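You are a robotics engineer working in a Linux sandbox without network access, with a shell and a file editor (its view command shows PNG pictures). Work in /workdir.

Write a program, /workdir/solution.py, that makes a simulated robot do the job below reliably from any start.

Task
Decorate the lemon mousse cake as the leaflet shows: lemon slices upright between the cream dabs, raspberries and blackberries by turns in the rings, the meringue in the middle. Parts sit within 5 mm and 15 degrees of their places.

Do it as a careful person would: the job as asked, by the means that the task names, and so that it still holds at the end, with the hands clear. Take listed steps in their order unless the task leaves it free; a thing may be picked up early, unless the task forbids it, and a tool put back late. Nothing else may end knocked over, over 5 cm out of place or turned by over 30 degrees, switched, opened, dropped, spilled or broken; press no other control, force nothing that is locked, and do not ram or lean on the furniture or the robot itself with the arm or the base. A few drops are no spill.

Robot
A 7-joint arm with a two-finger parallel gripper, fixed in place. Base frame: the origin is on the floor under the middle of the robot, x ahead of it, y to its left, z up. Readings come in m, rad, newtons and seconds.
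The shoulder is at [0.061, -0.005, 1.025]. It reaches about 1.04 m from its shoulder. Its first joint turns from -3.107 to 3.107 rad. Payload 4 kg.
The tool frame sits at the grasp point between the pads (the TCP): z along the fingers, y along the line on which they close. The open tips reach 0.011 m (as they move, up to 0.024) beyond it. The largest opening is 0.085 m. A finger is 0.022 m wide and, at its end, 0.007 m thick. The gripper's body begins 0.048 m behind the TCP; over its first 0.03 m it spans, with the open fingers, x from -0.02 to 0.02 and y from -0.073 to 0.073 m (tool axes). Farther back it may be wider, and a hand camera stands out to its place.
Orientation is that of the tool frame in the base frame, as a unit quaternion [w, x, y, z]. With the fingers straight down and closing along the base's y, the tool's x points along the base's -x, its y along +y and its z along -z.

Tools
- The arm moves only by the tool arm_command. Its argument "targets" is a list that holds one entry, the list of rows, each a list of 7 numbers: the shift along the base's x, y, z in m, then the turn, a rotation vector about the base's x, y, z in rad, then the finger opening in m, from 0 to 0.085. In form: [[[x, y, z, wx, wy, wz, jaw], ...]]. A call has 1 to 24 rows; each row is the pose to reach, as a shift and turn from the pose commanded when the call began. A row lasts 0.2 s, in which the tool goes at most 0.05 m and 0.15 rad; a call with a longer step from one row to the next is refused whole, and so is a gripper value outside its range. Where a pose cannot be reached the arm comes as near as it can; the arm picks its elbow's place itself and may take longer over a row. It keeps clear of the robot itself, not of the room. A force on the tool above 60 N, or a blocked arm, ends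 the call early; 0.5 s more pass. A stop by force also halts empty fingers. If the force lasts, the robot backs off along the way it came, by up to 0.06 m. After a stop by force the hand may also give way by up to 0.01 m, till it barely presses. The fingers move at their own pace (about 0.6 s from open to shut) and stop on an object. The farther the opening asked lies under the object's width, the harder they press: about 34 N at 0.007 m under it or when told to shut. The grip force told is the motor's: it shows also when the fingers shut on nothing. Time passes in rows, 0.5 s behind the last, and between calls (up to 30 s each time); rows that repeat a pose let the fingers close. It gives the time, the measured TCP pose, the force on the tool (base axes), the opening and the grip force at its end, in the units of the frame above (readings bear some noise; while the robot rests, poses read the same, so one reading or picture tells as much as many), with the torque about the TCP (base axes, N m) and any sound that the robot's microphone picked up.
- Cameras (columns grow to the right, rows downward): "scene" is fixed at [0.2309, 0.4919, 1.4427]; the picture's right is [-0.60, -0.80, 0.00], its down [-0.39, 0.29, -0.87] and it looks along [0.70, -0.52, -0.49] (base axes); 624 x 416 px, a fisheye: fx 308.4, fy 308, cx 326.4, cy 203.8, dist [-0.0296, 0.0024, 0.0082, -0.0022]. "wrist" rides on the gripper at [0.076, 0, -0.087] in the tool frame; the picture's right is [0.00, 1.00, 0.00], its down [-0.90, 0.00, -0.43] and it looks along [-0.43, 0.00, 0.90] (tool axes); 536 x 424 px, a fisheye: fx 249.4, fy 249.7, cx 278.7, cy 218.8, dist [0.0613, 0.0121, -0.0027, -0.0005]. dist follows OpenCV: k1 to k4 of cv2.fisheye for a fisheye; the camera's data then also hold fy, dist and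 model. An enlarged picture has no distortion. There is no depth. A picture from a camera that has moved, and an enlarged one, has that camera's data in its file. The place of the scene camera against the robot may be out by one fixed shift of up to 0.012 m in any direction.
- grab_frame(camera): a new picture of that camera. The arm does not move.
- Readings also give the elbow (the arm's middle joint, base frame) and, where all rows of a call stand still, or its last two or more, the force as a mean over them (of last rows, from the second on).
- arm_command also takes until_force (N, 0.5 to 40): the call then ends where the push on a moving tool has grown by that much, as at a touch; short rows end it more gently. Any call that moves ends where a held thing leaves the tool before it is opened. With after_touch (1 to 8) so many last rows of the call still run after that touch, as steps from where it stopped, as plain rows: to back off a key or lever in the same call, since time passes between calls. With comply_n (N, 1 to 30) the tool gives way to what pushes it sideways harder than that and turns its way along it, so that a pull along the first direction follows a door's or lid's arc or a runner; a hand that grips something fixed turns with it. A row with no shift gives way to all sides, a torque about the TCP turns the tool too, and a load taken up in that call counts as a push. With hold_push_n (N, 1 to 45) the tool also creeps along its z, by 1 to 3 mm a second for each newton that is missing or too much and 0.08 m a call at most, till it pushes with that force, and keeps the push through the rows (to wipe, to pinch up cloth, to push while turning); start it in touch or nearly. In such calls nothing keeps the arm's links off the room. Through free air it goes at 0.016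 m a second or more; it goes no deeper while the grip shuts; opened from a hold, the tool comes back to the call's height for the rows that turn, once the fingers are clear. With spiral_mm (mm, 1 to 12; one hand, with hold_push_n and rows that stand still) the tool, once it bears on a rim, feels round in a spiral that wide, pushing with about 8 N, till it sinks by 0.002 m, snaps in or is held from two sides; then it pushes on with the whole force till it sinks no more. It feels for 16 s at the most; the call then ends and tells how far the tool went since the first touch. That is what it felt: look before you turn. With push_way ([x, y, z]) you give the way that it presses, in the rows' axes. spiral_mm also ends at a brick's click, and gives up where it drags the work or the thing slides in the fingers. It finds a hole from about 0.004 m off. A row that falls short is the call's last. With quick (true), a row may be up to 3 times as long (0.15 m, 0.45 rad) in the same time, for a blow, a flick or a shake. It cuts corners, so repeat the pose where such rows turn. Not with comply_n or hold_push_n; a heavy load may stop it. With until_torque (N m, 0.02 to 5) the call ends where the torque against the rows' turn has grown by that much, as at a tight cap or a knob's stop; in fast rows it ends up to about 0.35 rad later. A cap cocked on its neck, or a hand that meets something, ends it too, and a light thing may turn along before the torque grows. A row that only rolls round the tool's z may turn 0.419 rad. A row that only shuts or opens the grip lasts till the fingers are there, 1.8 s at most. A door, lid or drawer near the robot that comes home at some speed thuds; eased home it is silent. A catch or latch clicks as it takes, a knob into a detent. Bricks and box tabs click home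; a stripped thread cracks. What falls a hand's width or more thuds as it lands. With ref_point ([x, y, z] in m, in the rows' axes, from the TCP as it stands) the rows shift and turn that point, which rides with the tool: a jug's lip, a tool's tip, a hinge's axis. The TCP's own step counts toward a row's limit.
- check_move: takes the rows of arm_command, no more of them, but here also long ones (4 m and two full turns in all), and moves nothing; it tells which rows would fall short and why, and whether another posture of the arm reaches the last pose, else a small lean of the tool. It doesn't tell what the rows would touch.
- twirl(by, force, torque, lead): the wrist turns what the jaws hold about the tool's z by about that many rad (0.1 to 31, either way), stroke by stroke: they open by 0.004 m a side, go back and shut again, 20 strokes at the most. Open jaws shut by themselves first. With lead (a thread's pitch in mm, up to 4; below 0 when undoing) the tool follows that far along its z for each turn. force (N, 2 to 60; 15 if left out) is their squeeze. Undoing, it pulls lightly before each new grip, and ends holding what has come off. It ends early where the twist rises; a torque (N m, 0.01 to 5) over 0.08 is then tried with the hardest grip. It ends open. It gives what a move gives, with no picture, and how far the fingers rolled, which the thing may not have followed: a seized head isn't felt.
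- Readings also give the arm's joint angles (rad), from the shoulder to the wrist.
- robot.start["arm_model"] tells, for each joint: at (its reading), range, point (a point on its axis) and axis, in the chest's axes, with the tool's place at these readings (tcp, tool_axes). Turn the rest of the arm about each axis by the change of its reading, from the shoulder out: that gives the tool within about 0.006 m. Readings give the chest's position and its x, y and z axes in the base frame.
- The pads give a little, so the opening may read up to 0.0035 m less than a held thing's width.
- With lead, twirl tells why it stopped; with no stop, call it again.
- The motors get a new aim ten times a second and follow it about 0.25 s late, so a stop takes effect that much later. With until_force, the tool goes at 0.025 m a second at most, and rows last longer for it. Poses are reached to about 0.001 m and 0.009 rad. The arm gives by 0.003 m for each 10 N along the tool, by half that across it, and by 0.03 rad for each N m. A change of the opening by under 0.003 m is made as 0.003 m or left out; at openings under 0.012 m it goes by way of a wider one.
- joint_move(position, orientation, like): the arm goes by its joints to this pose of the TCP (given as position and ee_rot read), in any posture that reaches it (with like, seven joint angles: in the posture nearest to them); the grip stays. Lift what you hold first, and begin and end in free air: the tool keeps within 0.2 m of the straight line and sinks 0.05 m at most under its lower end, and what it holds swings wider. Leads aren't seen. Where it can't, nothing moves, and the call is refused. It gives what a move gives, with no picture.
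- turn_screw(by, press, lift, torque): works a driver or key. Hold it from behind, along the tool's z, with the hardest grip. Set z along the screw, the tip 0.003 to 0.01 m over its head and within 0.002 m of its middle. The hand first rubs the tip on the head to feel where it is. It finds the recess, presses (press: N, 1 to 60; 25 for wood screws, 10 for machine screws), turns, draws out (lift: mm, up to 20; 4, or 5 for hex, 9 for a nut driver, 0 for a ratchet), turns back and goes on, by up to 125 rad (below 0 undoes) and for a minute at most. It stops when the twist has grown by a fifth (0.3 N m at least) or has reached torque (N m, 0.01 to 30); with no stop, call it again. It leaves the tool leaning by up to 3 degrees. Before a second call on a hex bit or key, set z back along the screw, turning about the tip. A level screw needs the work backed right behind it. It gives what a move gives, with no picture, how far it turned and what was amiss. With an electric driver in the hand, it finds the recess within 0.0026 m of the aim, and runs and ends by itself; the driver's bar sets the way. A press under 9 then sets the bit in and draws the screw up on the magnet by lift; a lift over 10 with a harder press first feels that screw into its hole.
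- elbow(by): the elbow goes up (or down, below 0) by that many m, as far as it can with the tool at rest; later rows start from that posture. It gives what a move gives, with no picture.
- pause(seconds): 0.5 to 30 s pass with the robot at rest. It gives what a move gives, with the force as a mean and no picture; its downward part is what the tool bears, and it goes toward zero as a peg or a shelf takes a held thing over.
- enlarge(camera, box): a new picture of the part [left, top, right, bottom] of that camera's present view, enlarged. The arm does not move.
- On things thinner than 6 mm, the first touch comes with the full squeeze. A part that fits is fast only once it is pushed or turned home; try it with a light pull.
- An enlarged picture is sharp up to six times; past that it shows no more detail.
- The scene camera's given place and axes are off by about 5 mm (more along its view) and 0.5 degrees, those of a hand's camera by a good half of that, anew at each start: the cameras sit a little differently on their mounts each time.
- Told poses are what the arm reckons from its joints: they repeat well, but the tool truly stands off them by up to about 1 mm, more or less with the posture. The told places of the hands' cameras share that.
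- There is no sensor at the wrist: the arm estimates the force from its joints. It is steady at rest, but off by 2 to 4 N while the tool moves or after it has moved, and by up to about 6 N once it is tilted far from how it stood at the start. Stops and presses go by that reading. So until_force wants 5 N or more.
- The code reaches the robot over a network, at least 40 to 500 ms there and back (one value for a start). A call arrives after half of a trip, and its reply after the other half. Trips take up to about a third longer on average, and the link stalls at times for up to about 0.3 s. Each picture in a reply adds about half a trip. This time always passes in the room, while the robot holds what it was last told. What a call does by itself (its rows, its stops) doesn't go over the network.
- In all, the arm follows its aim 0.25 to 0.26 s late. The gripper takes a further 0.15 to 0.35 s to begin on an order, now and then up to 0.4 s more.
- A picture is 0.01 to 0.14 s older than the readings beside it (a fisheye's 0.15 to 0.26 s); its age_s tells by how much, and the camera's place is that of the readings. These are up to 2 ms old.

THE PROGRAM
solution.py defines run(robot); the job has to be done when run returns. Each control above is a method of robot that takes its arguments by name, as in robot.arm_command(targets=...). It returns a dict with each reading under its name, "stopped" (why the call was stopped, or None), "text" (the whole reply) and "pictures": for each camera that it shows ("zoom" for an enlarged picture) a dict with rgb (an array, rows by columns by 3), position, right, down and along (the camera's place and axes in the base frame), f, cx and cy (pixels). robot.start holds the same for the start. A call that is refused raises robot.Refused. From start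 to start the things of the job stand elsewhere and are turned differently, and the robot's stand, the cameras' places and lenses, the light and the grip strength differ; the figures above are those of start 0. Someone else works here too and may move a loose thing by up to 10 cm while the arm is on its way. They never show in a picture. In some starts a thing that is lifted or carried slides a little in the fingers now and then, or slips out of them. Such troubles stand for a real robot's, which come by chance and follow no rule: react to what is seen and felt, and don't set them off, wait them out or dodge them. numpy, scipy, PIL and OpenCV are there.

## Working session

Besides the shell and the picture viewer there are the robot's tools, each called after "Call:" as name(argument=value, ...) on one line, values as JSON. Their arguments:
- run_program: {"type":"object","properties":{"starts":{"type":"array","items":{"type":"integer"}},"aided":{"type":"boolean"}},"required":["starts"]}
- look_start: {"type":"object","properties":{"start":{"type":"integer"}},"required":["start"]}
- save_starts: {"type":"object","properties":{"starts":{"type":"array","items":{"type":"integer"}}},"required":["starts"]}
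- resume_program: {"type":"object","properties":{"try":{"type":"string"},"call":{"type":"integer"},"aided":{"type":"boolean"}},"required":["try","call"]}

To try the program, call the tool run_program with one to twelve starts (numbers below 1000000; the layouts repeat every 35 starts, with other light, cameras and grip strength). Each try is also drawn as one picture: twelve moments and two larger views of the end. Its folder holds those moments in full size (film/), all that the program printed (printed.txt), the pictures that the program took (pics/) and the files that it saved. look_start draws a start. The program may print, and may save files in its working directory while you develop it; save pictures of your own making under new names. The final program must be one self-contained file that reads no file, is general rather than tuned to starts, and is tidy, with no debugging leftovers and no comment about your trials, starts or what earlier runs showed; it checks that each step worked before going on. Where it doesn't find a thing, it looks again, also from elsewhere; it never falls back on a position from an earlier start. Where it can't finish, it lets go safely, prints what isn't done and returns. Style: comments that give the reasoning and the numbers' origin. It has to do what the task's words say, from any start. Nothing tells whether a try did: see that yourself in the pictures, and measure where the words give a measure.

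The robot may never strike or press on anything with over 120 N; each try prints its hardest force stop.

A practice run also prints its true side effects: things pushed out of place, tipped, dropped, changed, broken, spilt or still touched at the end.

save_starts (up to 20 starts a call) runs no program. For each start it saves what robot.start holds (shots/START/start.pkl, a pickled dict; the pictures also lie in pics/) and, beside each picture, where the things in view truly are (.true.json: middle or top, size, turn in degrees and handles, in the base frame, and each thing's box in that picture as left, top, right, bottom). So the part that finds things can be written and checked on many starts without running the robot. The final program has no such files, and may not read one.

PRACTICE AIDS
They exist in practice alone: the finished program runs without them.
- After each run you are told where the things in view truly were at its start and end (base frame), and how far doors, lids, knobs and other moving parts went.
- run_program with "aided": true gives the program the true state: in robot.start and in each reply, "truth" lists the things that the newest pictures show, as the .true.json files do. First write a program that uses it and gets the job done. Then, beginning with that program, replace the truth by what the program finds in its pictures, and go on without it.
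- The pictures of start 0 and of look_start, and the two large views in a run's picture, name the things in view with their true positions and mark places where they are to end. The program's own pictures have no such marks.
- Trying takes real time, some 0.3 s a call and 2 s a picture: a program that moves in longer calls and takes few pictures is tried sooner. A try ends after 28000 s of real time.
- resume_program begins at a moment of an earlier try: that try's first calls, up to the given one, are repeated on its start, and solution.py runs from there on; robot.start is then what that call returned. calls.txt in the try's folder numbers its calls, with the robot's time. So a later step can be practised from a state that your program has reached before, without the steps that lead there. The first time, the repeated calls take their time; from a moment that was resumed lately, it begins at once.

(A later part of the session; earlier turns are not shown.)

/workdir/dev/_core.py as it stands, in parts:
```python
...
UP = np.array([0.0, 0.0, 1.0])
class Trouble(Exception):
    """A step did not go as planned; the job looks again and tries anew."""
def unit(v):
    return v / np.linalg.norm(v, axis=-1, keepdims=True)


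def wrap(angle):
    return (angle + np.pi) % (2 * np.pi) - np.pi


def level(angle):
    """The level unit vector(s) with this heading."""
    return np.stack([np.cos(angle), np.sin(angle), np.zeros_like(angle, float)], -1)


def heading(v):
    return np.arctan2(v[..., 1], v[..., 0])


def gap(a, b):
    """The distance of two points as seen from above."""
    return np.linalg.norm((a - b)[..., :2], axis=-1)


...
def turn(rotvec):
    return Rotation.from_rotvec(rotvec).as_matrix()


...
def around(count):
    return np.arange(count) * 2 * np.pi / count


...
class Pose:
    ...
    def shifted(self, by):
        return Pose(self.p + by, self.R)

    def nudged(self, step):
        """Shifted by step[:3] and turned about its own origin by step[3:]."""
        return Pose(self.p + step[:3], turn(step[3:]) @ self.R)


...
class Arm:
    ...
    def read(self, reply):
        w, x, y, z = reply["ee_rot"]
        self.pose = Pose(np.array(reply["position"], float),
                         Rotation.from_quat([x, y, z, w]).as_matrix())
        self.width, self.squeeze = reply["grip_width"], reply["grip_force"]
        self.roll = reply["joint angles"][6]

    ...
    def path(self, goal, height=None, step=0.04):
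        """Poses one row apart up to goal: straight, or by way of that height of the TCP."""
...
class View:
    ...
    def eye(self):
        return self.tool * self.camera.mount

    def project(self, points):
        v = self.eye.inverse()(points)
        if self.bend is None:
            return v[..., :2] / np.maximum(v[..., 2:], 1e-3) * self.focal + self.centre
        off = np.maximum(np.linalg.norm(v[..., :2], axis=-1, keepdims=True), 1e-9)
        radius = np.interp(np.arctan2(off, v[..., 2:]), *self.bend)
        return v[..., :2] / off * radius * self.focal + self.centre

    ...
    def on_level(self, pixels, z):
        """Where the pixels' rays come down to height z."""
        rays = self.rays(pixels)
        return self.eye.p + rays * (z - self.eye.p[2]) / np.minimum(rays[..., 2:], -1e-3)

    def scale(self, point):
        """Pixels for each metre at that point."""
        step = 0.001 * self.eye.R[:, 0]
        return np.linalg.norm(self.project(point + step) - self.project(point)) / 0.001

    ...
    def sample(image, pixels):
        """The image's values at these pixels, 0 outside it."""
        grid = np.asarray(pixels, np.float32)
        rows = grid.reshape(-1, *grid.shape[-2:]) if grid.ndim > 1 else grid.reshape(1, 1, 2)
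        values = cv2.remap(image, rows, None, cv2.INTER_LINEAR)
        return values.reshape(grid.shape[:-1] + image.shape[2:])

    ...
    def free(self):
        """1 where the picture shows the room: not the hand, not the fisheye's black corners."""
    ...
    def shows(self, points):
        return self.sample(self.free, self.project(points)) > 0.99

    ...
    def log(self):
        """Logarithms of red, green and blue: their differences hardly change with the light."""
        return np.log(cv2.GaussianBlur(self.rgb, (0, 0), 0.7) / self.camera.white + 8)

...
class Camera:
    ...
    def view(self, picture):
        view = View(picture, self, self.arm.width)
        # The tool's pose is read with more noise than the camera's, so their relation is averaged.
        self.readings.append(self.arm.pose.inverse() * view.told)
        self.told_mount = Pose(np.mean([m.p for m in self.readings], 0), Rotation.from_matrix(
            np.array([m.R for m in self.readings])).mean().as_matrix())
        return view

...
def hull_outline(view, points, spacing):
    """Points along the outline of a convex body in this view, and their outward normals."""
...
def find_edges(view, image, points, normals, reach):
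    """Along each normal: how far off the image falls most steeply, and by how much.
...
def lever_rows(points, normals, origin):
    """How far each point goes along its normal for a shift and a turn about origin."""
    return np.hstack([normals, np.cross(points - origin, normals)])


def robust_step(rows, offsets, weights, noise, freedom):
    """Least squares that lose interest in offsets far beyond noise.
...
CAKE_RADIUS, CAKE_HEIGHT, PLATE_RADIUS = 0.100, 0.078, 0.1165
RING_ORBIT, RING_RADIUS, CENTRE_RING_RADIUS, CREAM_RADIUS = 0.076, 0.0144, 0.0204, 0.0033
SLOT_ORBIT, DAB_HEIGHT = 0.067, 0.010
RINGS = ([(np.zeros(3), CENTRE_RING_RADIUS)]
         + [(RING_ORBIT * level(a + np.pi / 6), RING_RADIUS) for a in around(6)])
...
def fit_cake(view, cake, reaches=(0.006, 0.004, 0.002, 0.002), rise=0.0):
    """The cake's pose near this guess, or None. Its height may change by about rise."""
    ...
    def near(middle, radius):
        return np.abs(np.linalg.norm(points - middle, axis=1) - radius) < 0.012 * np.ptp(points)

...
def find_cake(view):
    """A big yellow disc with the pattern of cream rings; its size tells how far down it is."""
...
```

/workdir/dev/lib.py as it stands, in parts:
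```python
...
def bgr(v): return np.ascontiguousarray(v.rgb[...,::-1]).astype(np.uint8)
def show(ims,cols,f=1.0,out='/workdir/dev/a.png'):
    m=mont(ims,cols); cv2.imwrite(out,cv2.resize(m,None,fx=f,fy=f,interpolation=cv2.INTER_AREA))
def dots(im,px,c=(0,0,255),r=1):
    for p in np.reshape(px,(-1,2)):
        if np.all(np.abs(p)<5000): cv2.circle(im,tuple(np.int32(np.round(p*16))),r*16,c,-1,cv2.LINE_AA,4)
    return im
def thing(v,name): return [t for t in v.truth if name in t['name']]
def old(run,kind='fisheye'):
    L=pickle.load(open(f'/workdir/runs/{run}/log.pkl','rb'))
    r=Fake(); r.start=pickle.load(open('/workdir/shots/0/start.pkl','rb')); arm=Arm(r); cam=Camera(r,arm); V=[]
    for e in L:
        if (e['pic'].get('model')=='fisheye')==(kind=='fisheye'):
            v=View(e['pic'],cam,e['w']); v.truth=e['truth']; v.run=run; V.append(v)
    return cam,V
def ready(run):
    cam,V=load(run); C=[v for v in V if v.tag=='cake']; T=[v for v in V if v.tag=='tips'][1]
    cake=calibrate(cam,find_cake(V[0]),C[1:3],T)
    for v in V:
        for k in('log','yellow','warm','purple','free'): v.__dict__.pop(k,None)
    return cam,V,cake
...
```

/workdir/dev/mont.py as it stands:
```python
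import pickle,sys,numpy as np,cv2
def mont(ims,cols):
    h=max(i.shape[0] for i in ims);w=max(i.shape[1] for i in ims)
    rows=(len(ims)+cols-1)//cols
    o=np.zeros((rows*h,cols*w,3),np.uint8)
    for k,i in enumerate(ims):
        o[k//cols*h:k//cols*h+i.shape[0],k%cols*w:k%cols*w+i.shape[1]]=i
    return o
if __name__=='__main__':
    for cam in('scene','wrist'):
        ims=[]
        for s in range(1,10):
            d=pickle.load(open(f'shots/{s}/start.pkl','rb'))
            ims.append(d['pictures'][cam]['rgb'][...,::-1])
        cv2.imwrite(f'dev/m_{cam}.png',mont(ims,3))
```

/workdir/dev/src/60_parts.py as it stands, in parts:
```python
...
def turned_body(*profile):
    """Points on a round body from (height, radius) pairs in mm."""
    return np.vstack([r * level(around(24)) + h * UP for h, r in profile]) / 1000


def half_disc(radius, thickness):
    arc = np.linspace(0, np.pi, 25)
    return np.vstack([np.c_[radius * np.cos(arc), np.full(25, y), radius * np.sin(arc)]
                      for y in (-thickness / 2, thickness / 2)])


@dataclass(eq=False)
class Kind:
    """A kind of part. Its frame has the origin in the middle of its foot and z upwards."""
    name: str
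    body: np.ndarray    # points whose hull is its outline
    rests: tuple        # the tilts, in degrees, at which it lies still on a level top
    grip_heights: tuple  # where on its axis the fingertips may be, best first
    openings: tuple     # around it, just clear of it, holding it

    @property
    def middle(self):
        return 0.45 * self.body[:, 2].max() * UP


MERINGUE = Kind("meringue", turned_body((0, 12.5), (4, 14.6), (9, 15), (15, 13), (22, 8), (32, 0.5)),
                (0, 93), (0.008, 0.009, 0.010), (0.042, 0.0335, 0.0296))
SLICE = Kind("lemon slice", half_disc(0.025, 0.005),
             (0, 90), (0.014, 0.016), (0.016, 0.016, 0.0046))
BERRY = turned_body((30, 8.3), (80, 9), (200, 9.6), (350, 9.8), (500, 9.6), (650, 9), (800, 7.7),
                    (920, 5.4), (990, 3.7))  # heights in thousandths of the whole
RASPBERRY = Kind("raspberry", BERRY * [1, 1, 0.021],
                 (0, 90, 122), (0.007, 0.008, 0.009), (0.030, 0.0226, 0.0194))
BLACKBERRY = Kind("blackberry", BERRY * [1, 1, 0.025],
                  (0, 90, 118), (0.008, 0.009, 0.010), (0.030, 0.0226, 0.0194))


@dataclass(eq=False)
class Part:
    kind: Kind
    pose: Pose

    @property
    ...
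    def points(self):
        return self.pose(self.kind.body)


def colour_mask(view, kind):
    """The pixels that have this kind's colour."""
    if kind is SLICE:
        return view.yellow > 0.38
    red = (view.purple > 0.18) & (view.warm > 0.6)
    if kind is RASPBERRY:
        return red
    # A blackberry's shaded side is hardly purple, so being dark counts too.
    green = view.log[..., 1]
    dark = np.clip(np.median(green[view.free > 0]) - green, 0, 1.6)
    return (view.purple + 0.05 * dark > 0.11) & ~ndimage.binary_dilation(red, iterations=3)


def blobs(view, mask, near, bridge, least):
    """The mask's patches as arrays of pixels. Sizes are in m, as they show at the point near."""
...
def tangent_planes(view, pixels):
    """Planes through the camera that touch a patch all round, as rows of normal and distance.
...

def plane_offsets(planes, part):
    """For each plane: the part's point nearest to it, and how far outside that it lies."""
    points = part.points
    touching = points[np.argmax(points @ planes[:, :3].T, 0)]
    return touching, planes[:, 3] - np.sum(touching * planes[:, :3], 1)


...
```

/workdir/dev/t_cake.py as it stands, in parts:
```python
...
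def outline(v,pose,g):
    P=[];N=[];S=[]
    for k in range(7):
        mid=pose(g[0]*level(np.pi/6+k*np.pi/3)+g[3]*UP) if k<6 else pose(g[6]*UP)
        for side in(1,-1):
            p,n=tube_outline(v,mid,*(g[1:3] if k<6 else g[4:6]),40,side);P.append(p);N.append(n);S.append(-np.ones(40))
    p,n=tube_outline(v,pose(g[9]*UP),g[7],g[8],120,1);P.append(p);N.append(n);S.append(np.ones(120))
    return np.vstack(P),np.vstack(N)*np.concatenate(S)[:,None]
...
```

View /workdir/dev/a.png

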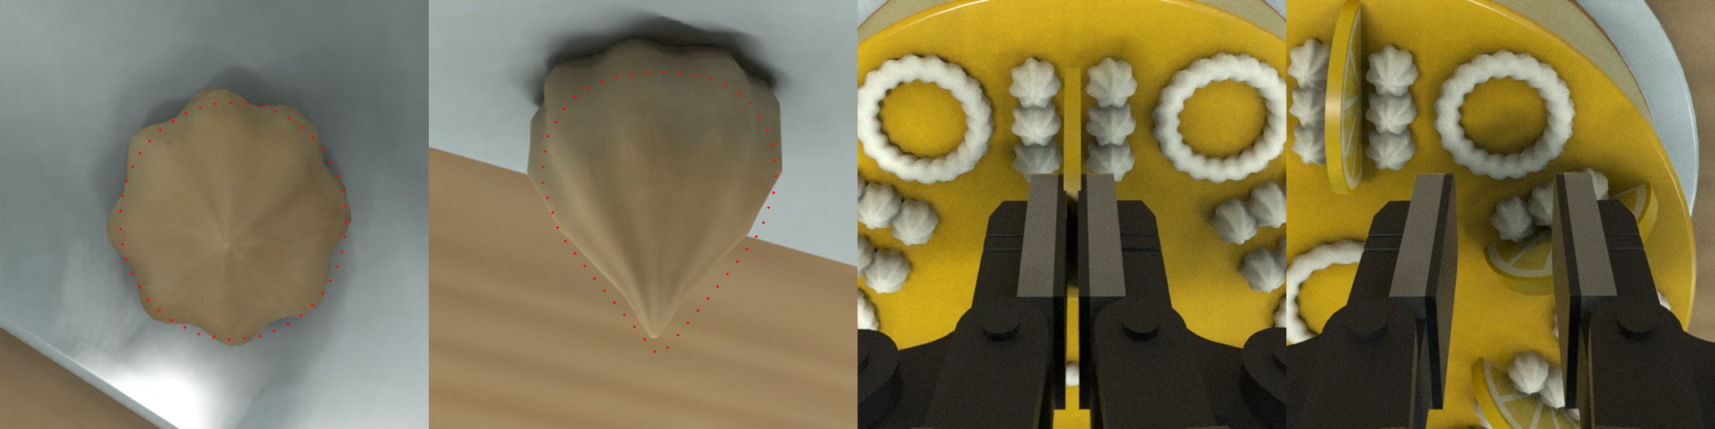

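```bash
cd /workdir/dev; python - <<'E'
s=open('src/60_parts.py').read()
a=s.index('@dataclass(eq=False)\nclass Kind'); b=s.index('@dataclass(eq=False)\nclass Part')
s=s[:a]+'''@dataclass(eq=False)
class Kind:
    """A kind of part. Its frame has the origin in the middle of its foot and z upwards."""
    name: str
    body: np.ndarray  # points whose hull is its outline
    waist: float      # the height on its axis at which the pads should bear
    bites: tuple      # how far the tips may reach past the waist, best first
    wide: float       # the opening to go round it
    near: float       # the opening just clear of it
    holds: tuple      # the openings to ask for, in turn, until it is felt

    @property
    def middle(self):
        return 0.45 * self.body[:, 2].max() * UP


BERRY = turned_body((30, 8.3), (80, 9), (200, 9.6), (350, 9.8), (500, 9.6), (650, 9), (800, 7.7),
                    (920, 5.4), (990, 3.7))  # heights in thousandths of the whole
BERRY_HOLDS = (0.0195, 0.0194, 0.0193, 0.0193, 0.0192, 0.0192, 0.0191, 0.0191, 0.0190, 0.0190)
MERINGUE = Kind("meringue", turned_body((0, 14.6), (3, 15.2), (9, 15.2), (20, 8.5), (32, 0.5)),
                0.008, (0.0015, 0.0005), 0.042, 0.0335,
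                (0.0298, 0.0296, 0.0295, 0.0294, 0.0293, 0.0292, 0.0290, 0.0288))
SLICE = Kind("lemon slice", half_disc(0.025, 0.005), 0.019, (0.005, 0.003), 0.016, 0.016,
             (0.0046, 0.0046, 0.0044, 0.0042, 0.0042))
RASPBERRY = Kind("raspberry", BERRY * [1, 1, 0.021], 0.008, (0.002, 0.001, 0.0),
                 0.030, 0.0226, BERRY_HOLDS)
BLACKBERRY = Kind("blackberry", BERRY * [1, 1, 0.025], 0.009, (0.002, 0.001, 0.0),
                  0.030, 0.0226, BERRY_HOLDS)


'''+s[b:]
s=s.replace('''        return self.pose(self.kind.body)

''','''        return self.pose(self.kind.body)

    def moved(self, by):
        return Part(self.kind, by * self.pose)

''',1)
s=s.replace('''    if kind is SLICE:
        return view.yellow > 0.38
''','''    if kind is SLICE:
        return view.yellow > 0.38
    if kind is MERINGUE:
        return (view.warm > 0.18) & (view.purple < 0.05) & (view.yellow < 0.5)
''')
s=s.replace('''def plane_offsets(planes, part):''','''def patch_planes(view, part):
    """The tangent planes of the patch of the part's colour that lies where the part is thought."""
    # A highlight may cut a slice's rind in two, some 10 mm apart; the next slice is 26 mm off.
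    bridge = 0.015 if part.kind is SLICE else 0.002
    expected = view.project(part.middle)
    patches = blobs(view, colour_mask(view, part.kind), part.middle, bridge, 0.008)
    patch = min(patches, key=lambda p: np.linalg.norm(p.mean(0) - expected), default=None)
    if patch is None or np.linalg.norm(patch.mean(0) - expected) > 0.025 * view.scale(part.middle):
        raise Trouble(f"the {part.kind.name} is not where it was")
    return tangent_planes(view, patch)


def edge_planes(view, part, reach):
    """Tangent planes from the changes of colour near the part's expected outline."""
    points, normals = hull_outline(view, part.points, 0.002)
    # Brightness counts little, or the part's shadow would be taken for the part.
    colour = np.dstack([view.warm, view.yellow, 0.25 * view.log[..., 1]])
    offsets, change = find_edges(view, colour, points, normals, reach)
    planes = np.c_[normals, np.sum(points * normals, 1) + offsets]
    return planes[view.shows(points) & (change > 0.05)]


def plane_offsets(planes, part):''')
open('src/60_parts.py','w').write(s)
E
cat > src/70_table.py <<'E'
# ------------------------------------------------------------------ the table

BOARD, RACK = (0.190, 0.110), (0.190, 0.080)
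SHELF = 0.008  # the board's top and the floor of the rack's pockets, over the table
CELL = 0.003


def disc(diameter):
    cells = int(diameter / CELL) | 1
    return cv2.getStructuringElement(cv2.MORPH_ELLIPSE, (cells, cells))


def slab(pose, size, grow=0.0):
    """The corners of a board or rack whose frame lies in the middle of its underside."""
    x, y = size[0] / 2 + grow, size[1] / 2 + grow
    return pose(np.array([[a, b, z] for z in (0, SHELF)
                          for a, b in ((x, y), (-x, y), (-x, -y), (x, -y))]))


class TablePlan:
    """A picture redrawn as a plan of the table top round the cake, its cells sorted by colour."""

    def __init__(self, view, cake):
        self.view, self.z = view, cake.p[2] - CAKE_HEIGHT
        ticks = np.arange(-220, 221) * CELL
        x, y = np.meshgrid(cake.p[0] + ticks, cake.p[1] + ticks)
        self.points = np.dstack([x, y, np.full_like(x, self.z)])
        pixels = view.project(self.points + SHELF / 2 * UP)
        spokes = level(around(36))
        self.cake = self.behind(cake(np.vstack([(PLATE_RADIUS + 0.005) * spokes - 0.068 * UP,
                                                (CAKE_RADIUS + 0.003) * spokes,
                                                0.092 * spokes + 0.025 * UP])))
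        seen = (view.sample(view.free, pixels) > 0.99) & ~self.cake
        warm, yellow, purple, light = (view.sample(image, pixels) for image in (
            view.warm, view.yellow, view.purple, view.log[..., 1].copy()))
        # Most of what lies round the cake is bare wood. The floor is wood too, but far darker.
        bare = seen & (gap(self.points, cake.p) < 0.4) & (warm > 0.2)
        if not bare.any():
            raise Trouble("the table is not in view")
        plain = seen & (light > np.median(light[bare]) - 0.6) & (purple < 0.1)
        self.white = plain & (warm < 0.35 * np.median(warm[bare]))
        self.yellow = seen & (yellow > 0.45)
        self.wood = plain & ~self.white & ~self.yellow

    def cells(self, points):
        return np.int32(np.round((points - self.points[0, 0])[..., :2] / CELL))

    def behind(self, points):
        """The cells that a convex body covers in the picture."""
        mask = np.zeros(self.points.shape[:2], np.uint8)
        shadow = self.view.on_level(self.view.project(points), self.z + SHELF / 2)
        return cv2.fillConvexPoly(mask, cv2.convexHull(self.cells(shadow)), 1) > 0

    def find_slab(self, size):
        """A rectangle of this size that is white within and wood without, on all four sides."""
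        signed = np.float32(self.white) - self.wood
        middle = (len(signed) // 2,) * 2
        best, pose = 0.3, None
        for yaw in around(72)[:36]:
            spin = cv2.getRotationMatrix2D(middle, np.degrees(yaw), 1)
            turned = cv2.warpAffine(signed, spin, signed.shape)
            sides = []
            for axis, across, along in ((1, *size), (0, *size[::-1])):
                window = (3, int(along / CELL))
                band = cv2.blur(turned, window if axis else window[::-1])
                for sign in (1, -1):
                    inner, outer = (sign * round(across / 2 / CELL + k) for k in (-2.5, 2.5))
                    sides.append((np.roll(band, inner, axis) - np.roll(band, outer, axis)) / 2)
            _, score, _, cell = cv2.minMaxLoc(np.min(sides, 0) + 0.1 * (np.mean(sides, 0) - 1))
            if score > best:
                cell = cv2.invertAffineTransform(spin) @ [*cell, 1]
                best, pose = score, Pose(self.points[0, 0] + [*cell * CELL, 0], turn(yaw * UP))
        for reach in (0.008, 0.005, 0.003) if pose else ():
            points, normals = hull_outline(self.view, slab(pose, size), 0.004)
            offsets, fall = find_edges(self.view, -self.view.warm, points, normals, reach)
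            pose = pose.nudged(robust_step(
                lever_rows(points, normals, pose.p), offsets, self.view.shows(points) * (fall > 0.1),
                0.001, np.array([0.01, 0.01, 0, 0, 0, 0.1])))
        return pose

    def find_leaflet(self, taken, shoulder):
        """The two ends of the leaflet's foot: a big white sheet with yellow pictures on it."""
        sheet = cv2.morphologyEx(np.uint8((self.white | self.yellow) & ~taken), cv2.MORPH_CLOSE,
                                 disc(0.015))
        count, labels = cv2.connectedComponents(cv2.morphologyEx(sheet, cv2.MORPH_OPEN, disc(0.02)))
        white, yellow = (np.bincount(labels[mask], minlength=count) * CELL ** 2
                         for mask in (self.white, self.yellow))
        prints = np.minimum(white / 4, yellow)[1:]
        if count < 2 or prints.max() < 0.002:
            return None
        hull = cv2.convexHull(np.int32(np.argwhere(labels == 1 + prints.argmax())[:, ::-1]))
        u, v = cv2.approxPolyDP(hull, 0.012 / CELL, True)[:, 0].T
        corners = self.points[v, u]
        sides = [(a, b) for a, b in zip(corners, np.roll(corners, 1, 0)) if gap(a, b) > 0.2]
        return min(sides, key=lambda side: gap(np.mean(side, 0), shoulder), default=None)

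    def open_top(self, taken):
        """The cells where parts may lie: the wood and all that it surrounds, such as the board."""
        top = cv2.morphologyEx(np.uint8(self.wood | taken), cv2.MORPH_OPEN, disc(0.02))
        labels = cv2.connectedComponents(top)[1]
        top = np.uint8(labels == labels[len(labels) // 2, len(labels) // 2])
        return cv2.morphologyEx(top, cv2.MORPH_CLOSE, disc(0.05)) > 0


class World:
    """What is known of the things on the table."""

    def __init__(self, cake, shoulder):
        self.cake, self.shoulder = cake, shoulder
        self.board = self.rack = self.leaflet = None
        self.loose = []    # parts not yet placed
        self.placed = {}   # place -> its part, in the cake's frame
        self.spots = np.zeros((0, 3))  # bare table to set a part down on

    @property
    def table(self):
        return self.cake.p[2] - CAKE_HEIGHT

    def track_cake(self, view):
        """Follows the cake in this view; tells whether it was seen."""
        cake = fit_cake(view, self.cake)
        if cake is None or gap(cake.p, self.cake.p) > 0.003:
            found = find_cake(view)
            if found is None or abs(found.p[2] - self.cake.p[2]) > 0.01:
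                return False
            # The cake looks the same every 60 degrees: take it to have turned the least.
            yaw = wrap(6 * (heading(found.R[:, 0]) - heading(self.cake.R[:, 0]))) / 6
            cake = Pose(np.r_[found.p[:2], self.cake.p[2]], turn(yaw * UP) @ self.cake.R)
        self.cake = cake
        return True

    def read_table(self, view):
        """Takes the board, the rack and the leaflet from this view; returns the loose parts."""
        plan = TablePlan(view, self.cake)
        self.board = plan.find_slab(BOARD) or self.board
        self.rack = plan.find_slab(RACK) or self.rack
        taken = plan.cake.copy()
        for pose, size in ((self.board, BOARD), (self.rack, RACK)):
            if pose:
                taken |= plan.behind(slab(pose, size, 0.006))
        self.leaflet = plan.find_leaflet(taken, self.shoulder) or self.leaflet
        top = plan.open_top(taken)
        bare = cv2.erode(np.uint8(plan.wood & top & ~taken), disc(0.08))[::7, ::7]
        spots = plan.points[::7, ::7][bare > 0]

        parts = []
        for kind in (MERINGUE, SLICE, RASPBERRY, BLACKBERRY):
            mask = colour_mask(view, kind)
            if kind is MERINGUE:
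                mask = mask & self.board_top(view)
            least, rise = {MERINGUE: (0.015, 0.016), SLICE: (0.006, 0.024)}.get(kind, (0.008, 0.014))
            for patch in blobs(view, mask, plan.points[220, 220], 0, least / 2):
                middle = view.on_level(patch.mean(0), self.table + rise)
                u, v = np.clip(plan.cells(view.on_level(patch.mean(0), plan.z)), 0, len(top) - 1)
                size = np.sqrt(len(patch)) / view.scale(middle)
                if top[v, u] and not plan.cake[v, u] and size > least and (kind is SLICE or size < 0.045):
                    parts.append(Part(kind, Pose(middle - kind.middle, np.eye(3))))
        return parts, spots

    def board_top(self, view):
        """The pixels that show the board's top, less a rim of 3 mm."""
        mask = np.zeros(view.free.shape, np.uint8)
        if self.board:
            corners = slab(self.board, BOARD, -0.003)[4:]
            rim = np.linspace(corners, np.roll(corners, 1, 0), 8)[::-1].swapaxes(0, 1)
            cv2.fillPoly(mask, [np.int32(view.project(rim.reshape(-1, 3)).round())], 1)
        return mask > 0

    def blocks(self, near, but=None):
        """All that the hand must miss near a point, as upright blocks with rounded corners.

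        A row holds x, y, heading, half length, half width, rounding and the top's height.
        """
        cake, table = self.cake, self.table
        rows = [(*cake.p[:2], 0, 0, 0, CAKE_RADIUS, cake.p[2]),
                (*cake.p[:2], 0, 0, 0, PLATE_RADIUS, table + 0.014)]
        for middle, radius in RINGS:
            rows.append((*cake(middle)[:2], 0, 0, 0, radius + CREAM_RADIUS, cake.p[2] + 0.006))
        for way in around(6) + heading(cake.R[:, 0]):  # two rows of dabs, 19 mm apart
            rows.append((*(cake.p + SLOT_ORBIT * level(way))[:2], way, 0.012, 0.010, 0.005,
                         cake.p[2] + DAB_HEIGHT))
        for pose, size, height in ((self.board, BOARD, SHELF), (self.rack, RACK, 2 * SHELF)):
            if pose:
                rows.append((*pose.p[:2], heading(pose.R[:, 0]), size[0] / 2, size[1] / 2, 0,
                             table + height))
        if self.leaflet:  # 0.42 m wide, it leans back by 1 in 2 up to 0.27 m: here a flight of steps
            a, b = self.leaflet
            back = np.cross(UP, unit(b - a))
            back *= np.sign(back @ (a - self.shoulder))
            for front in np.arange(0, 0.13, 0.02):
                rows.append((*((a + b) / 2 + back * (front + 0.2) / 2)[:2], heading(b - a),
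                             max(0.42 - gap(a, b) / 2, 0.21), (0.2 - front) / 2, 0.003,
                             table + 2 * front + 0.04))
        for part in self.loose + [part.moved(cake) for part in self.placed.values()]:
            if but is None or gap(part.middle, but.middle) > 0.008:
                top, middle = part.points[:, 2].max(), part.middle
                if part.kind is SLICE and part.tilt < 0.5:
                    rows.append((*middle[:2], heading(part.pose.R[:, 0]), 0.022, 0, 0.003, top))
                else:
                    rows.append((*middle[:2], 0, 0, 0, gap(part.points, middle).max(), top))
        rows = np.array(rows)
        return rows[gap(rows[:, :2], near[:2]) - np.hypot(rows[:, 3], rows[:, 4]) - rows[:, 5] < 0.3]

    def clearance(self, points, blocks):
        """The least distance from the points to the blocks and the table, up to 30 mm."""
        least = min(points[:, 2].min() - self.table, 0.03)
        for x, y, way, length, width, rounding, top in blocks:
            low = points[points[:, 2] < top + least]
            if len(low):
                dx, dy = low[:, 0] - x, low[:, 1] - y
                u = np.abs(dx * np.cos(way) + dy * np.sin(way)) - length
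                v = np.abs(dy * np.cos(way) - dx * np.sin(way)) - width
                out = np.hypot(np.maximum(u, 0), np.maximum(v, 0)) - rounding
                over = low[:, 2] - top
                least = min(least, np.min(np.hypot(np.maximum(out, 0), np.maximum(over, 0))
                                          + np.minimum(np.maximum(out, over), 0)))
        return least

    def settled(self, part):
        """The part let down or raised to the top that it is within 3 mm of, if there is one."""
        lowest = part.pose.p[2] if part.tilt < 0.01 else part.points[:, 2].min()
        rise = min((z - lowest for z in (self.table, self.table + SHELF, self.cake.p[2])), key=abs)
        return Part(part.kind, part.pose.shifted(rise * UP)) if abs(rise) < 0.003 else part


E
cat > t_t.py <<'E'
from lib import *
import time
ims=[]
def test(cam,v,cake,name):
    w=World(cake,np.array([.06,0,1.025])); t0=time.time(); parts,spots=w.read_table(v); t0=time.time()-t0
    im=bgr(v); dots(im,v.project(spots),(255,0,0),1)
    for p in parts: dots(im,v.project(p.middle),{MERINGUE:(0,255,0),SLICE:(255,0,255),RASPBERRY:(255,255,0),BLACKBERRY:(0,255,255)}[p.kind],2)
    for pose,size in((w.board,BOARD),(w.rack,RACK)):
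        if pose: dots(im,v.project(slab(pose,size)[4:]),(0,0,255),2)
    if w.leaflet: dots(im,v.project(np.linspace(*w.leaflet,20)),(0,0,255),2)
    e=[]
    for k in(MERINGUE,SLICE,RASPBERRY,BLACKBERRY):
        T=[np.array(t['centre']) for t in thing(v,k.name) if 'rack' not in t['name']]; F=[p.middle for p in parts if p.kind is k]
        e.append('%s %d/%d %s'%(k.name[:5],len(F),len(T),[int(1e3*min([gap(f,t) for t in T],default=9)) for f in F]))
    print(name,'%.2fs'%t0,*e,'leaf',w.leaflet and round(gap(*w.leaflet),2)); ims.append(im[:330])
for r in ['012_start0','012_start17','012_start23','012_start25']:
    cam,V,cake=ready(r)
    for v in V:
        if v.tag in('survey','survey2','partframe'): test(cam,v,cake,r+v.tag)
for r in sorted(glob.glob('/workdir/runs/009*')):
    cam,V=old(os.path.basename(r)); v=V[0]; cake=find_cake(v)
    tops = cake(np.vstack([m + r_ * level(around(24)) + 0.006 * UP for m, r_ in RINGS])); u=old(os.path.basename(r),'zoom')[1][2]
    cr=np.median(u.sample(u.rgb,u.project(tops))[u.shows(tops)],0); cam.white=cr/cr.mean()
    for k in('log','yellow','warm','purple'): v.__dict__.pop(k,None)
    test(cam,v,cake,r[-10:])
show(ims[-14:-8]+ims[-8:][:6],3,.95)
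E
python t_t.py
```

```text
012_start0survey 0.25s merin 1/1 [0] lemon 6/6 [5, 2, 2, 3, 3, 2] raspb 3/3 [3, 0, 4] black 3/3 [3, 4, 2] leaf None
012_start0survey2 0.26s merin 1/1 [1] lemon 6/6 [5, 3, 4, 3, 2, 2] raspb 3/3 [2, 0, 3] black 2/3 [3, 4] leaf 0.42
012_start17survey 0.24s merin 1/1 [1] lemon 6/6 [1, 1, 1, 3, 3, 3] raspb 3/3 [4, 2, 5] black 3/3 [2, 1, 2] leaf None
012_start17survey2 0.25s merin 1/1 [0] lemon 6/6 [3, 5, 2, 1, 2, 1] raspb 3/3 [2, 4, 5] black 3/3 [2, 1, 2] leaf 0.41
012_start23survey 0.28s merin 1/1 [1] lemon 6/6 [1, 2, 1, 1, 2, 4] raspb 3/3 [4, 2, 3] black 3/3 [3, 2, 1] leaf 0.39
012_start23survey2 0.27s merin 1/1 [0] lemon 6/6 [1, 2, 1, 2, 3, 2] raspb 3/3 [4, 3, 3] black 3/3 [2, 2, 1] leaf 0.42
012_start25survey 0.25s merin 1/1 [1] lemon 9/6 [2, 5, 2, 15, 14, 15, 6, 9, 8] raspb 3/3 [6, 7, 2] black 3/3 [3, 4, 2] leaf 0.41
012_start25survey2 0.24s merin 1/1 [1] lemon 0/6 [] raspb 3/3 [6, 7, 1] black 3/3 [1, 3, 2] leaf 0.42
009_start1 0.25s merin 1/1 [2] lemon 7/6 [15, 3, 3, 4, 3, 4, 8] raspb 3/3 [4, 3, 3] black 3/3 [3, 3, 1] leaf 0.4
numpy/_core/fromnumeric.py:3860: RuntimeWarning: Mean of empty slice.
  return _methods._mean(a, axis=axis, dtype=dtype,
numpy/_core/_methods.py:136: RuntimeWarning: invalid value encountered in divide
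  ret = um.true_divide(
Traceback (most recent call last):
  File "/workdir/dev/t_t.py", line 25, in <module>
    test(cam,v,cake,r[-10:])
    ~~~~^^^^^^^^^^^^^^^^^^^^
  File "/workdir/dev/t_t.py", line 5, in test
    w=World(cake,np.array([.06,0,1.025])); t0=time.time(); parts,spots=w.read_table(v); t0=time.time()-t0
                                                                       ~~~~~~~~~~~~^^^
  File "/workdir/dev/_core.py", line 875, in read_table
    plan = TablePlan(view, self.cake)
  File "/workdir/dev/_core.py", line 780, in __init__
    raise Trouble("the table is not in view")
_core.Trouble: the table is not in view
```

```bash
cd /workdir/dev && ls -la . src && cat build.sh && cat src/10_base.py src/20_arm.py
```

```text
.:
total 11496
drwxr-xr-x 3 agent agent    4096 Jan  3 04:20 .
drwxr-xr-x 7 agent agent    4096 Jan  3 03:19 ..
-rw-r--r-- 1 agent agent   45247 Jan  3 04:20 _core.py
-rw-r--r-- 1 agent agent  966657 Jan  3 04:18 a.png
-rw-r--r-- 1 agent agent 3884186 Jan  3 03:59 b.png
-rw-r--r-- 1 agent agent    3299 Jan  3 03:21 base.py
-rw-r--r-- 1 agent agent   55944 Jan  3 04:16 berries.pkl
-rwxr-xr-x 1 agent agent     243 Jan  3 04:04 build.sh
-rw-r--r-- 1 agent agent    2221 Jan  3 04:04 collect.py
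-rw-r--r-- 1 agent agent    1284 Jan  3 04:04 harness.py
-rw-r--r-- 1 agent agent    2399 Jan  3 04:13 lib.py
-rw-r--r-- 1 agent agent     175 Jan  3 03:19 m.py
-rw-r--r-- 1 agent agent 3577951 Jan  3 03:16 m_scene.png
-rw-r--r-- 1 agent agent 3128246 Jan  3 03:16 m_wrist.png
-rw-r--r-- 1 agent agent     589 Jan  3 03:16 mont.py
-rw-r--r-- 1 agent agent    1716 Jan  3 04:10 mounts.pkl
-rw-r--r-- 1 agent agent    3202 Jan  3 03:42 qbase.py
drwxr-xr-x 2 agent agent    4096 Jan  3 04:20 src
-rw-r--r-- 1 agent agent    1464 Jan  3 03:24 t1.py
-rw-r--r-- 1 agent agent     845 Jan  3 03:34 t2.py
-rw-r--r-- 1 agent agent    2609 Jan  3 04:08 t_cake.py
-rw-r--r-- 1 agent agent    1065 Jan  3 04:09 t_cmd.py
-rw-r--r-- 1 agent agent    1183 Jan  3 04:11 t_find.py
-rw-r--r-- 1 agent agent     480 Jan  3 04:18 t_m.py
-rw-r--r-- 1 agent agent     703 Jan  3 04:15 t_p.py
-rw-r--r-- 1 agent agent    1835 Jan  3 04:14 t_prof.py
-rw-r--r-- 1 agent agent    1224 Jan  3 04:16 t_s.py
-rw-r--r-- 1 agent agent    1624 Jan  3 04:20 t_t.py
-rw-r--r-- 1 agent agent    1440 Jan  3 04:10 t_tip.py
-rw-r--r-- 1 agent agent     872 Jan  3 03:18 tab.py

src:
total 60
drwxr-xr-x 2 agent agent  4096 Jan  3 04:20 .
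drwxr-xr-x 3 agent agent  4096 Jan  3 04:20 ..
-rw-r--r-- 1 agent agent  1944 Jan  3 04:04 10_base.py
-rw-r--r-- 1 agent agent  7602 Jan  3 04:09 20_arm.py
-rw-r--r-- 1 agent agent  5739 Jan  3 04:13 30_view.py
-rw-r--r-- 1 agent agent  3096 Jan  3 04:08 40_edges.py
-rw-r--r-- 1 agent agent  7170 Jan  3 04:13 50_cake.py
-rw-r--r-- 1 agent agent  7537 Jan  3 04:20 60_parts.py
-rw-r--r-- 1 agent agent 12159 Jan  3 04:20 70_table.py
#!/bin/bash
# build.sh extra... : concatenates the sources, the extra files and the harness into solution.py
cd /workdir/dev; cat src/*.py "$@" harness.py > ../solution.py; python -c "import ast;ast.parse(open('/workdir/solution.py').read())"
from dataclasses import dataclass, replace
from functools import cached_property, lru_cache

import cv2
import numpy as np
from scipy import ndimage
from scipy.spatial.transform import Rotation

UP = np.array([0.0, 0.0, 1.0])


class Trouble(Exception):
    """A step did not go as planned; the job looks again and tries anew."""


def unit(v):
    return v / np.linalg.norm(v, axis=-1, keepdims=True)


def wrap(angle):
    return (angle + np.pi) % (2 * np.pi) - np.pi


def level(angle):
    """The level unit vector(s) with this heading."""
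    return np.stack([np.cos(angle), np.sin(angle), np.zeros_like(angle, float)], -1)


def heading(v):
    return np.arctan2(v[..., 1], v[..., 0])


def gap(a, b):
    """The distance of two points as seen from above."""
    return np.linalg.norm((a - b)[..., :2], axis=-1)


def angle_between(a, b):
    return np.arccos(np.clip(a @ b, -1, 1))


def turn(rotvec):
    return Rotation.from_rotvec(rotvec).as_matrix()


def rotvec(matrix):
    return Rotation.from_matrix(matrix).as_rotvec()


def around(count):
    return np.arange(count) * 2 * np.pi / count


def tool_axes(psi, pitch=0.0):
    """Fingers down, camera towards heading psi; pitch swings the tips towards the camera."""
    ahead = level(psi)
    x = np.cos(pitch) * ahead + np.sin(pitch) * UP
    z = np.sin(pitch) * ahead - np.cos(pitch) * UP
    return np.column_stack([x, np.cross(z, x), z])


@dataclass
class Pose:
    p: np.ndarray
    R: np.ndarray

    def __call__(self, points):
        return points @ self.R.T + self.p

    def __mul__(self, other):
        return Pose(self(other.p), self.R @ other.R)

    def inverse(self):
        return Pose(-self.R.T @ self.p, self.R.T)

    def shifted(self, by):
        return Pose(self.p + by, self.R)

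    def nudged(self, step):
        """Shifted by step[:3] and turned about its own origin by step[3:]."""
        return Pose(self.p + step[:3], turn(step[3:]) @ self.R)


# ------------------------------------------------------------------ hand and arm

OPEN = 0.085


def tip_depth(opening):
    """How far the tips reach beyond the TCP: 11 mm open, 24 mm shut, on a 57.5 mm link's arc."""
    return np.sqrt(0.0575 ** 2 - (opening / 2 - 0.0057) ** 2) - 0.033


def box_points(low, high, spacing):
    """Points all over the faces of a box."""
    ticks = [np.linspace(a, b, 2 + int((b - a) / spacing)) for a, b in zip(low, high)]
    grid = np.stack(np.meshgrid(*ticks), -1).reshape(-1, 3)
    return grid[(np.isclose(grid, low) | np.isclose(grid, high)).any(1)]


def hand_boxes(opening):
    """The hand as boxes (low corner, high corner, point spacing) in the tool frame.

    Fingers and knuckles follow the robot's description and the hand camera's picture;
    the bulk behind them is given about 5 mm more than it has.
    """
    tip, half = tip_depth(opening), opening / 2
    boxes = []
    for x, outer, z0, z1, spacing in ((0.011, 0.0075, 0.038, 0.0, 0.005),
                                      (0.011, 0.014, 0.038, 0.005, 0.007),
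                                      (0.015, 0.031, 0.066, 0.033, 0.011)):
        boxes.append(((-x, half, tip - z0), (x, half + outer, tip - z1), spacing))
        boxes.append(((-x, -half - outer, tip - z0), (x, -half, tip - z1), spacing))
    return boxes + [((-0.023, half - 0.004, -0.090), (0.023, 0.076, -0.038), 0.015),  # knuckles
                    ((-0.023, -0.076, -0.090), (0.023, 0.004 - half, -0.038), 0.015),
                    ((-0.033, -0.040, -0.100), (0.033, 0.040, -0.070), 0.020),   # palm
                    ((-0.047, -0.047, -0.330), (0.047, 0.047, -0.090), 0.030),   # body, wrist
                    ((-0.058, -0.021, -0.129), (-0.033, 0.021, -0.081), 0.020),  # plug
                    ((0.058, -0.022, -0.122), (0.103, 0.022, -0.076), 0.015),    # camera
                    ((0.035, -0.049, -0.179), (0.082, 0.049, -0.136), 0.020)]    # its mount


@lru_cache
def hand_points(opening):
    return np.vstack([box_points(*box) for box in hand_boxes(opening)])


class Arm:
    """Moves the tool and knows where the arm reaches."""

    def __init__(self, robot):
        self.robot = robot
        self.read(robot.start)
        self.aim, self.opening = self.pose, min(self.width, OPEN)
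        model = robot.start["arm_model"]
        joints = np.array(model["point"])
        self.shoulder = joints[1] + robot.start["chest position"]
        self.upper_arm = np.linalg.norm(joints[3] - joints[1])
        self.forearm = np.linalg.norm(joints[5] - joints[3])
        self.hand = np.linalg.norm(model["tcp"] - joints[5])
        # 8 mm short of the stretched arm leaves the elbow bent by 0.3 rad.
        self.reach = self.upper_arm + self.forearm - 0.008

    def read(self, reply):
        w, x, y, z = reply["ee_rot"]
        self.pose = Pose(np.array(reply["position"], float),
                         Rotation.from_quat([x, y, z, w]).as_matrix())
        self.width, self.squeeze = reply["grip_width"], reply["grip_force"]
        self.roll = reply["joint angles"][6]

    def wrist(self, pose):
        """The wrist's place as seen from the shoulder."""
        return pose.p - self.hand * pose.R[:, 2] - self.shoulder

    def joints(self, pose):
        """Elbow bend and the three wrist angles, with the elbow straight above the arm's line."""
        a, b, wrist = self.upper_arm, self.forearm, self.wrist(pose)
        elbow = np.arccos(np.clip((wrist @ wrist - a * a - b * b) / (2 * a * b), -1, 1))
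        slope = (np.arctan2(np.hypot(*wrist[:2]), wrist[2]) + elbow
                 - np.arctan2(b * np.sin(elbow), a + b * np.cos(elbow)))
        out = level(heading(wrist))
        forearm = np.sin(slope) * out + np.cos(slope) * UP
        x, y, z = pose.R.T
        hinge = unit(np.cross(forearm, z) + 1e-9)
        return (elbow, angle_between(hinge, np.cross(UP, out)), angle_between(forearm, z),
                np.arctan2(x @ hinge, -y @ hinge))

    def strain(self, pose):
        """0 for an easy posture, growing towards the joints' ends, infinite if out of reach.

        The bounds keep 0.15 to 0.35 rad from the ends in arm_model and from the straight wrist.
        """
        if np.linalg.norm(self.wrist(pose)) > self.reach:
            return np.inf
        elbow, twist, bend, roll = self.joints(pose)
        if elbow > 2.35 or twist > 1.6 or not 0.35 < bend < 1.88 or abs(roll) > 2.7:
            return np.inf
        return (max(0, 0.6 - elbow) + max(0, 0.7 - bend) + max(0, bend - 1.65)
                + max(0, abs(roll) - 2.0) + 0.05 * abs(roll))

    def lean_and_heading(self, pose, roll):
        """Splits a tool's turn into a lean and a heading, unwound as the last joint is."""
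        across = np.cross(-UP, pose.R[:, 2])
        lean = across * angle_between(-UP, pose.R[:, 2]) / max(np.linalg.norm(across), 1e-9)
        near = heading(self.wrist(pose)) + roll
        return np.r_[lean, near + wrap(heading(turn(-lean) @ pose.R[:, 0]) - near)]

    def path(self, goal, height=None, step=0.04):
        """Poses one row apart up to goal: straight, or by way of that height of the TCP."""
        start = self.lean_and_heading(self.aim, self.roll)
        end = self.lean_and_heading(goal, self.joints(goal)[3])
        corners = [np.r_[self.aim.p, start], np.r_[goal.p, end]]
        if height is not None:
            corners[1:1] = [np.r_[c[:2], max(c[2], height), c[3:]] for c in corners]
        poses = []
        for a, b in zip(corners, corners[1:]):
            rows = max(np.linalg.norm((b - a)[:3]) / step, np.linalg.norm((b - a)[3:]) / 0.12)
            for c in np.linspace(a, b, int(np.ceil(rows)) + 1)[1:]:
                poses.append(self.drawn_in(Pose(c[:3], turn(c[3:6]) @ tool_axes(c[6]))))
        return poses[:-1] + [goal]

    def drawn_in(self, pose):
        """The pose, drawn level towards the shoulder as far as the arm's length demands."""
        wrist = self.wrist(pose)
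        excess = np.hypot(*wrist[:2]) - np.sqrt(max(self.reach ** 2 - wrist[2] ** 2, 0))
        return pose.shifted(-max(excess, 0) * level(heading(wrist)))

    def command(self, poses):
        """One call. Its rows count from the pose last commanded, which self.aim keeps track of."""
        rows = [[*(pose.p - self.aim.p), *rotvec(pose.R @ self.aim.R.T), self.opening]
                for pose in poses]
        try:
            reply = self.robot.arm_command(targets=[[[float(v) for v in row] for row in rows]])
        except self.robot.Refused as refusal:
            raise Trouble(f"a move was refused: {refusal}")
        self.read(reply)
        miss = np.r_[self.pose.p - poses[-1].p, rotvec(self.pose.R @ poses[-1].R.T)]
        if reply["stopped"] or np.linalg.norm(miss[:3]) > 0.005 or np.linalg.norm(miss[3:]) > 0.05:
            self.aim = self.pose
            raise Trouble(f"a move ended early: {reply['stopped'] or 'out of reach'}")
        # The arm stops some 0.3 mm off at random; only what persists is worth correcting.
        self.aim = poses[-1].nudged(0.25 * miss)

    def follow(self, poses, opening=None):
        """Runs through the poses and lets the arm settle for two rows at the last."""
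        if opening is not None:
            self.opening = opening
        for first in range(0, len(poses), 22):
            batch = poses[first:first + 22]
            self.command(batch + batch[-1:] * 2)

    def move(self, goal, step=0.04, opening=None):
        self.follow(self.path(goal, step=step), opening)

    def jaws(self, opening):
        self.opening = opening
        self.command([self.aim])
```

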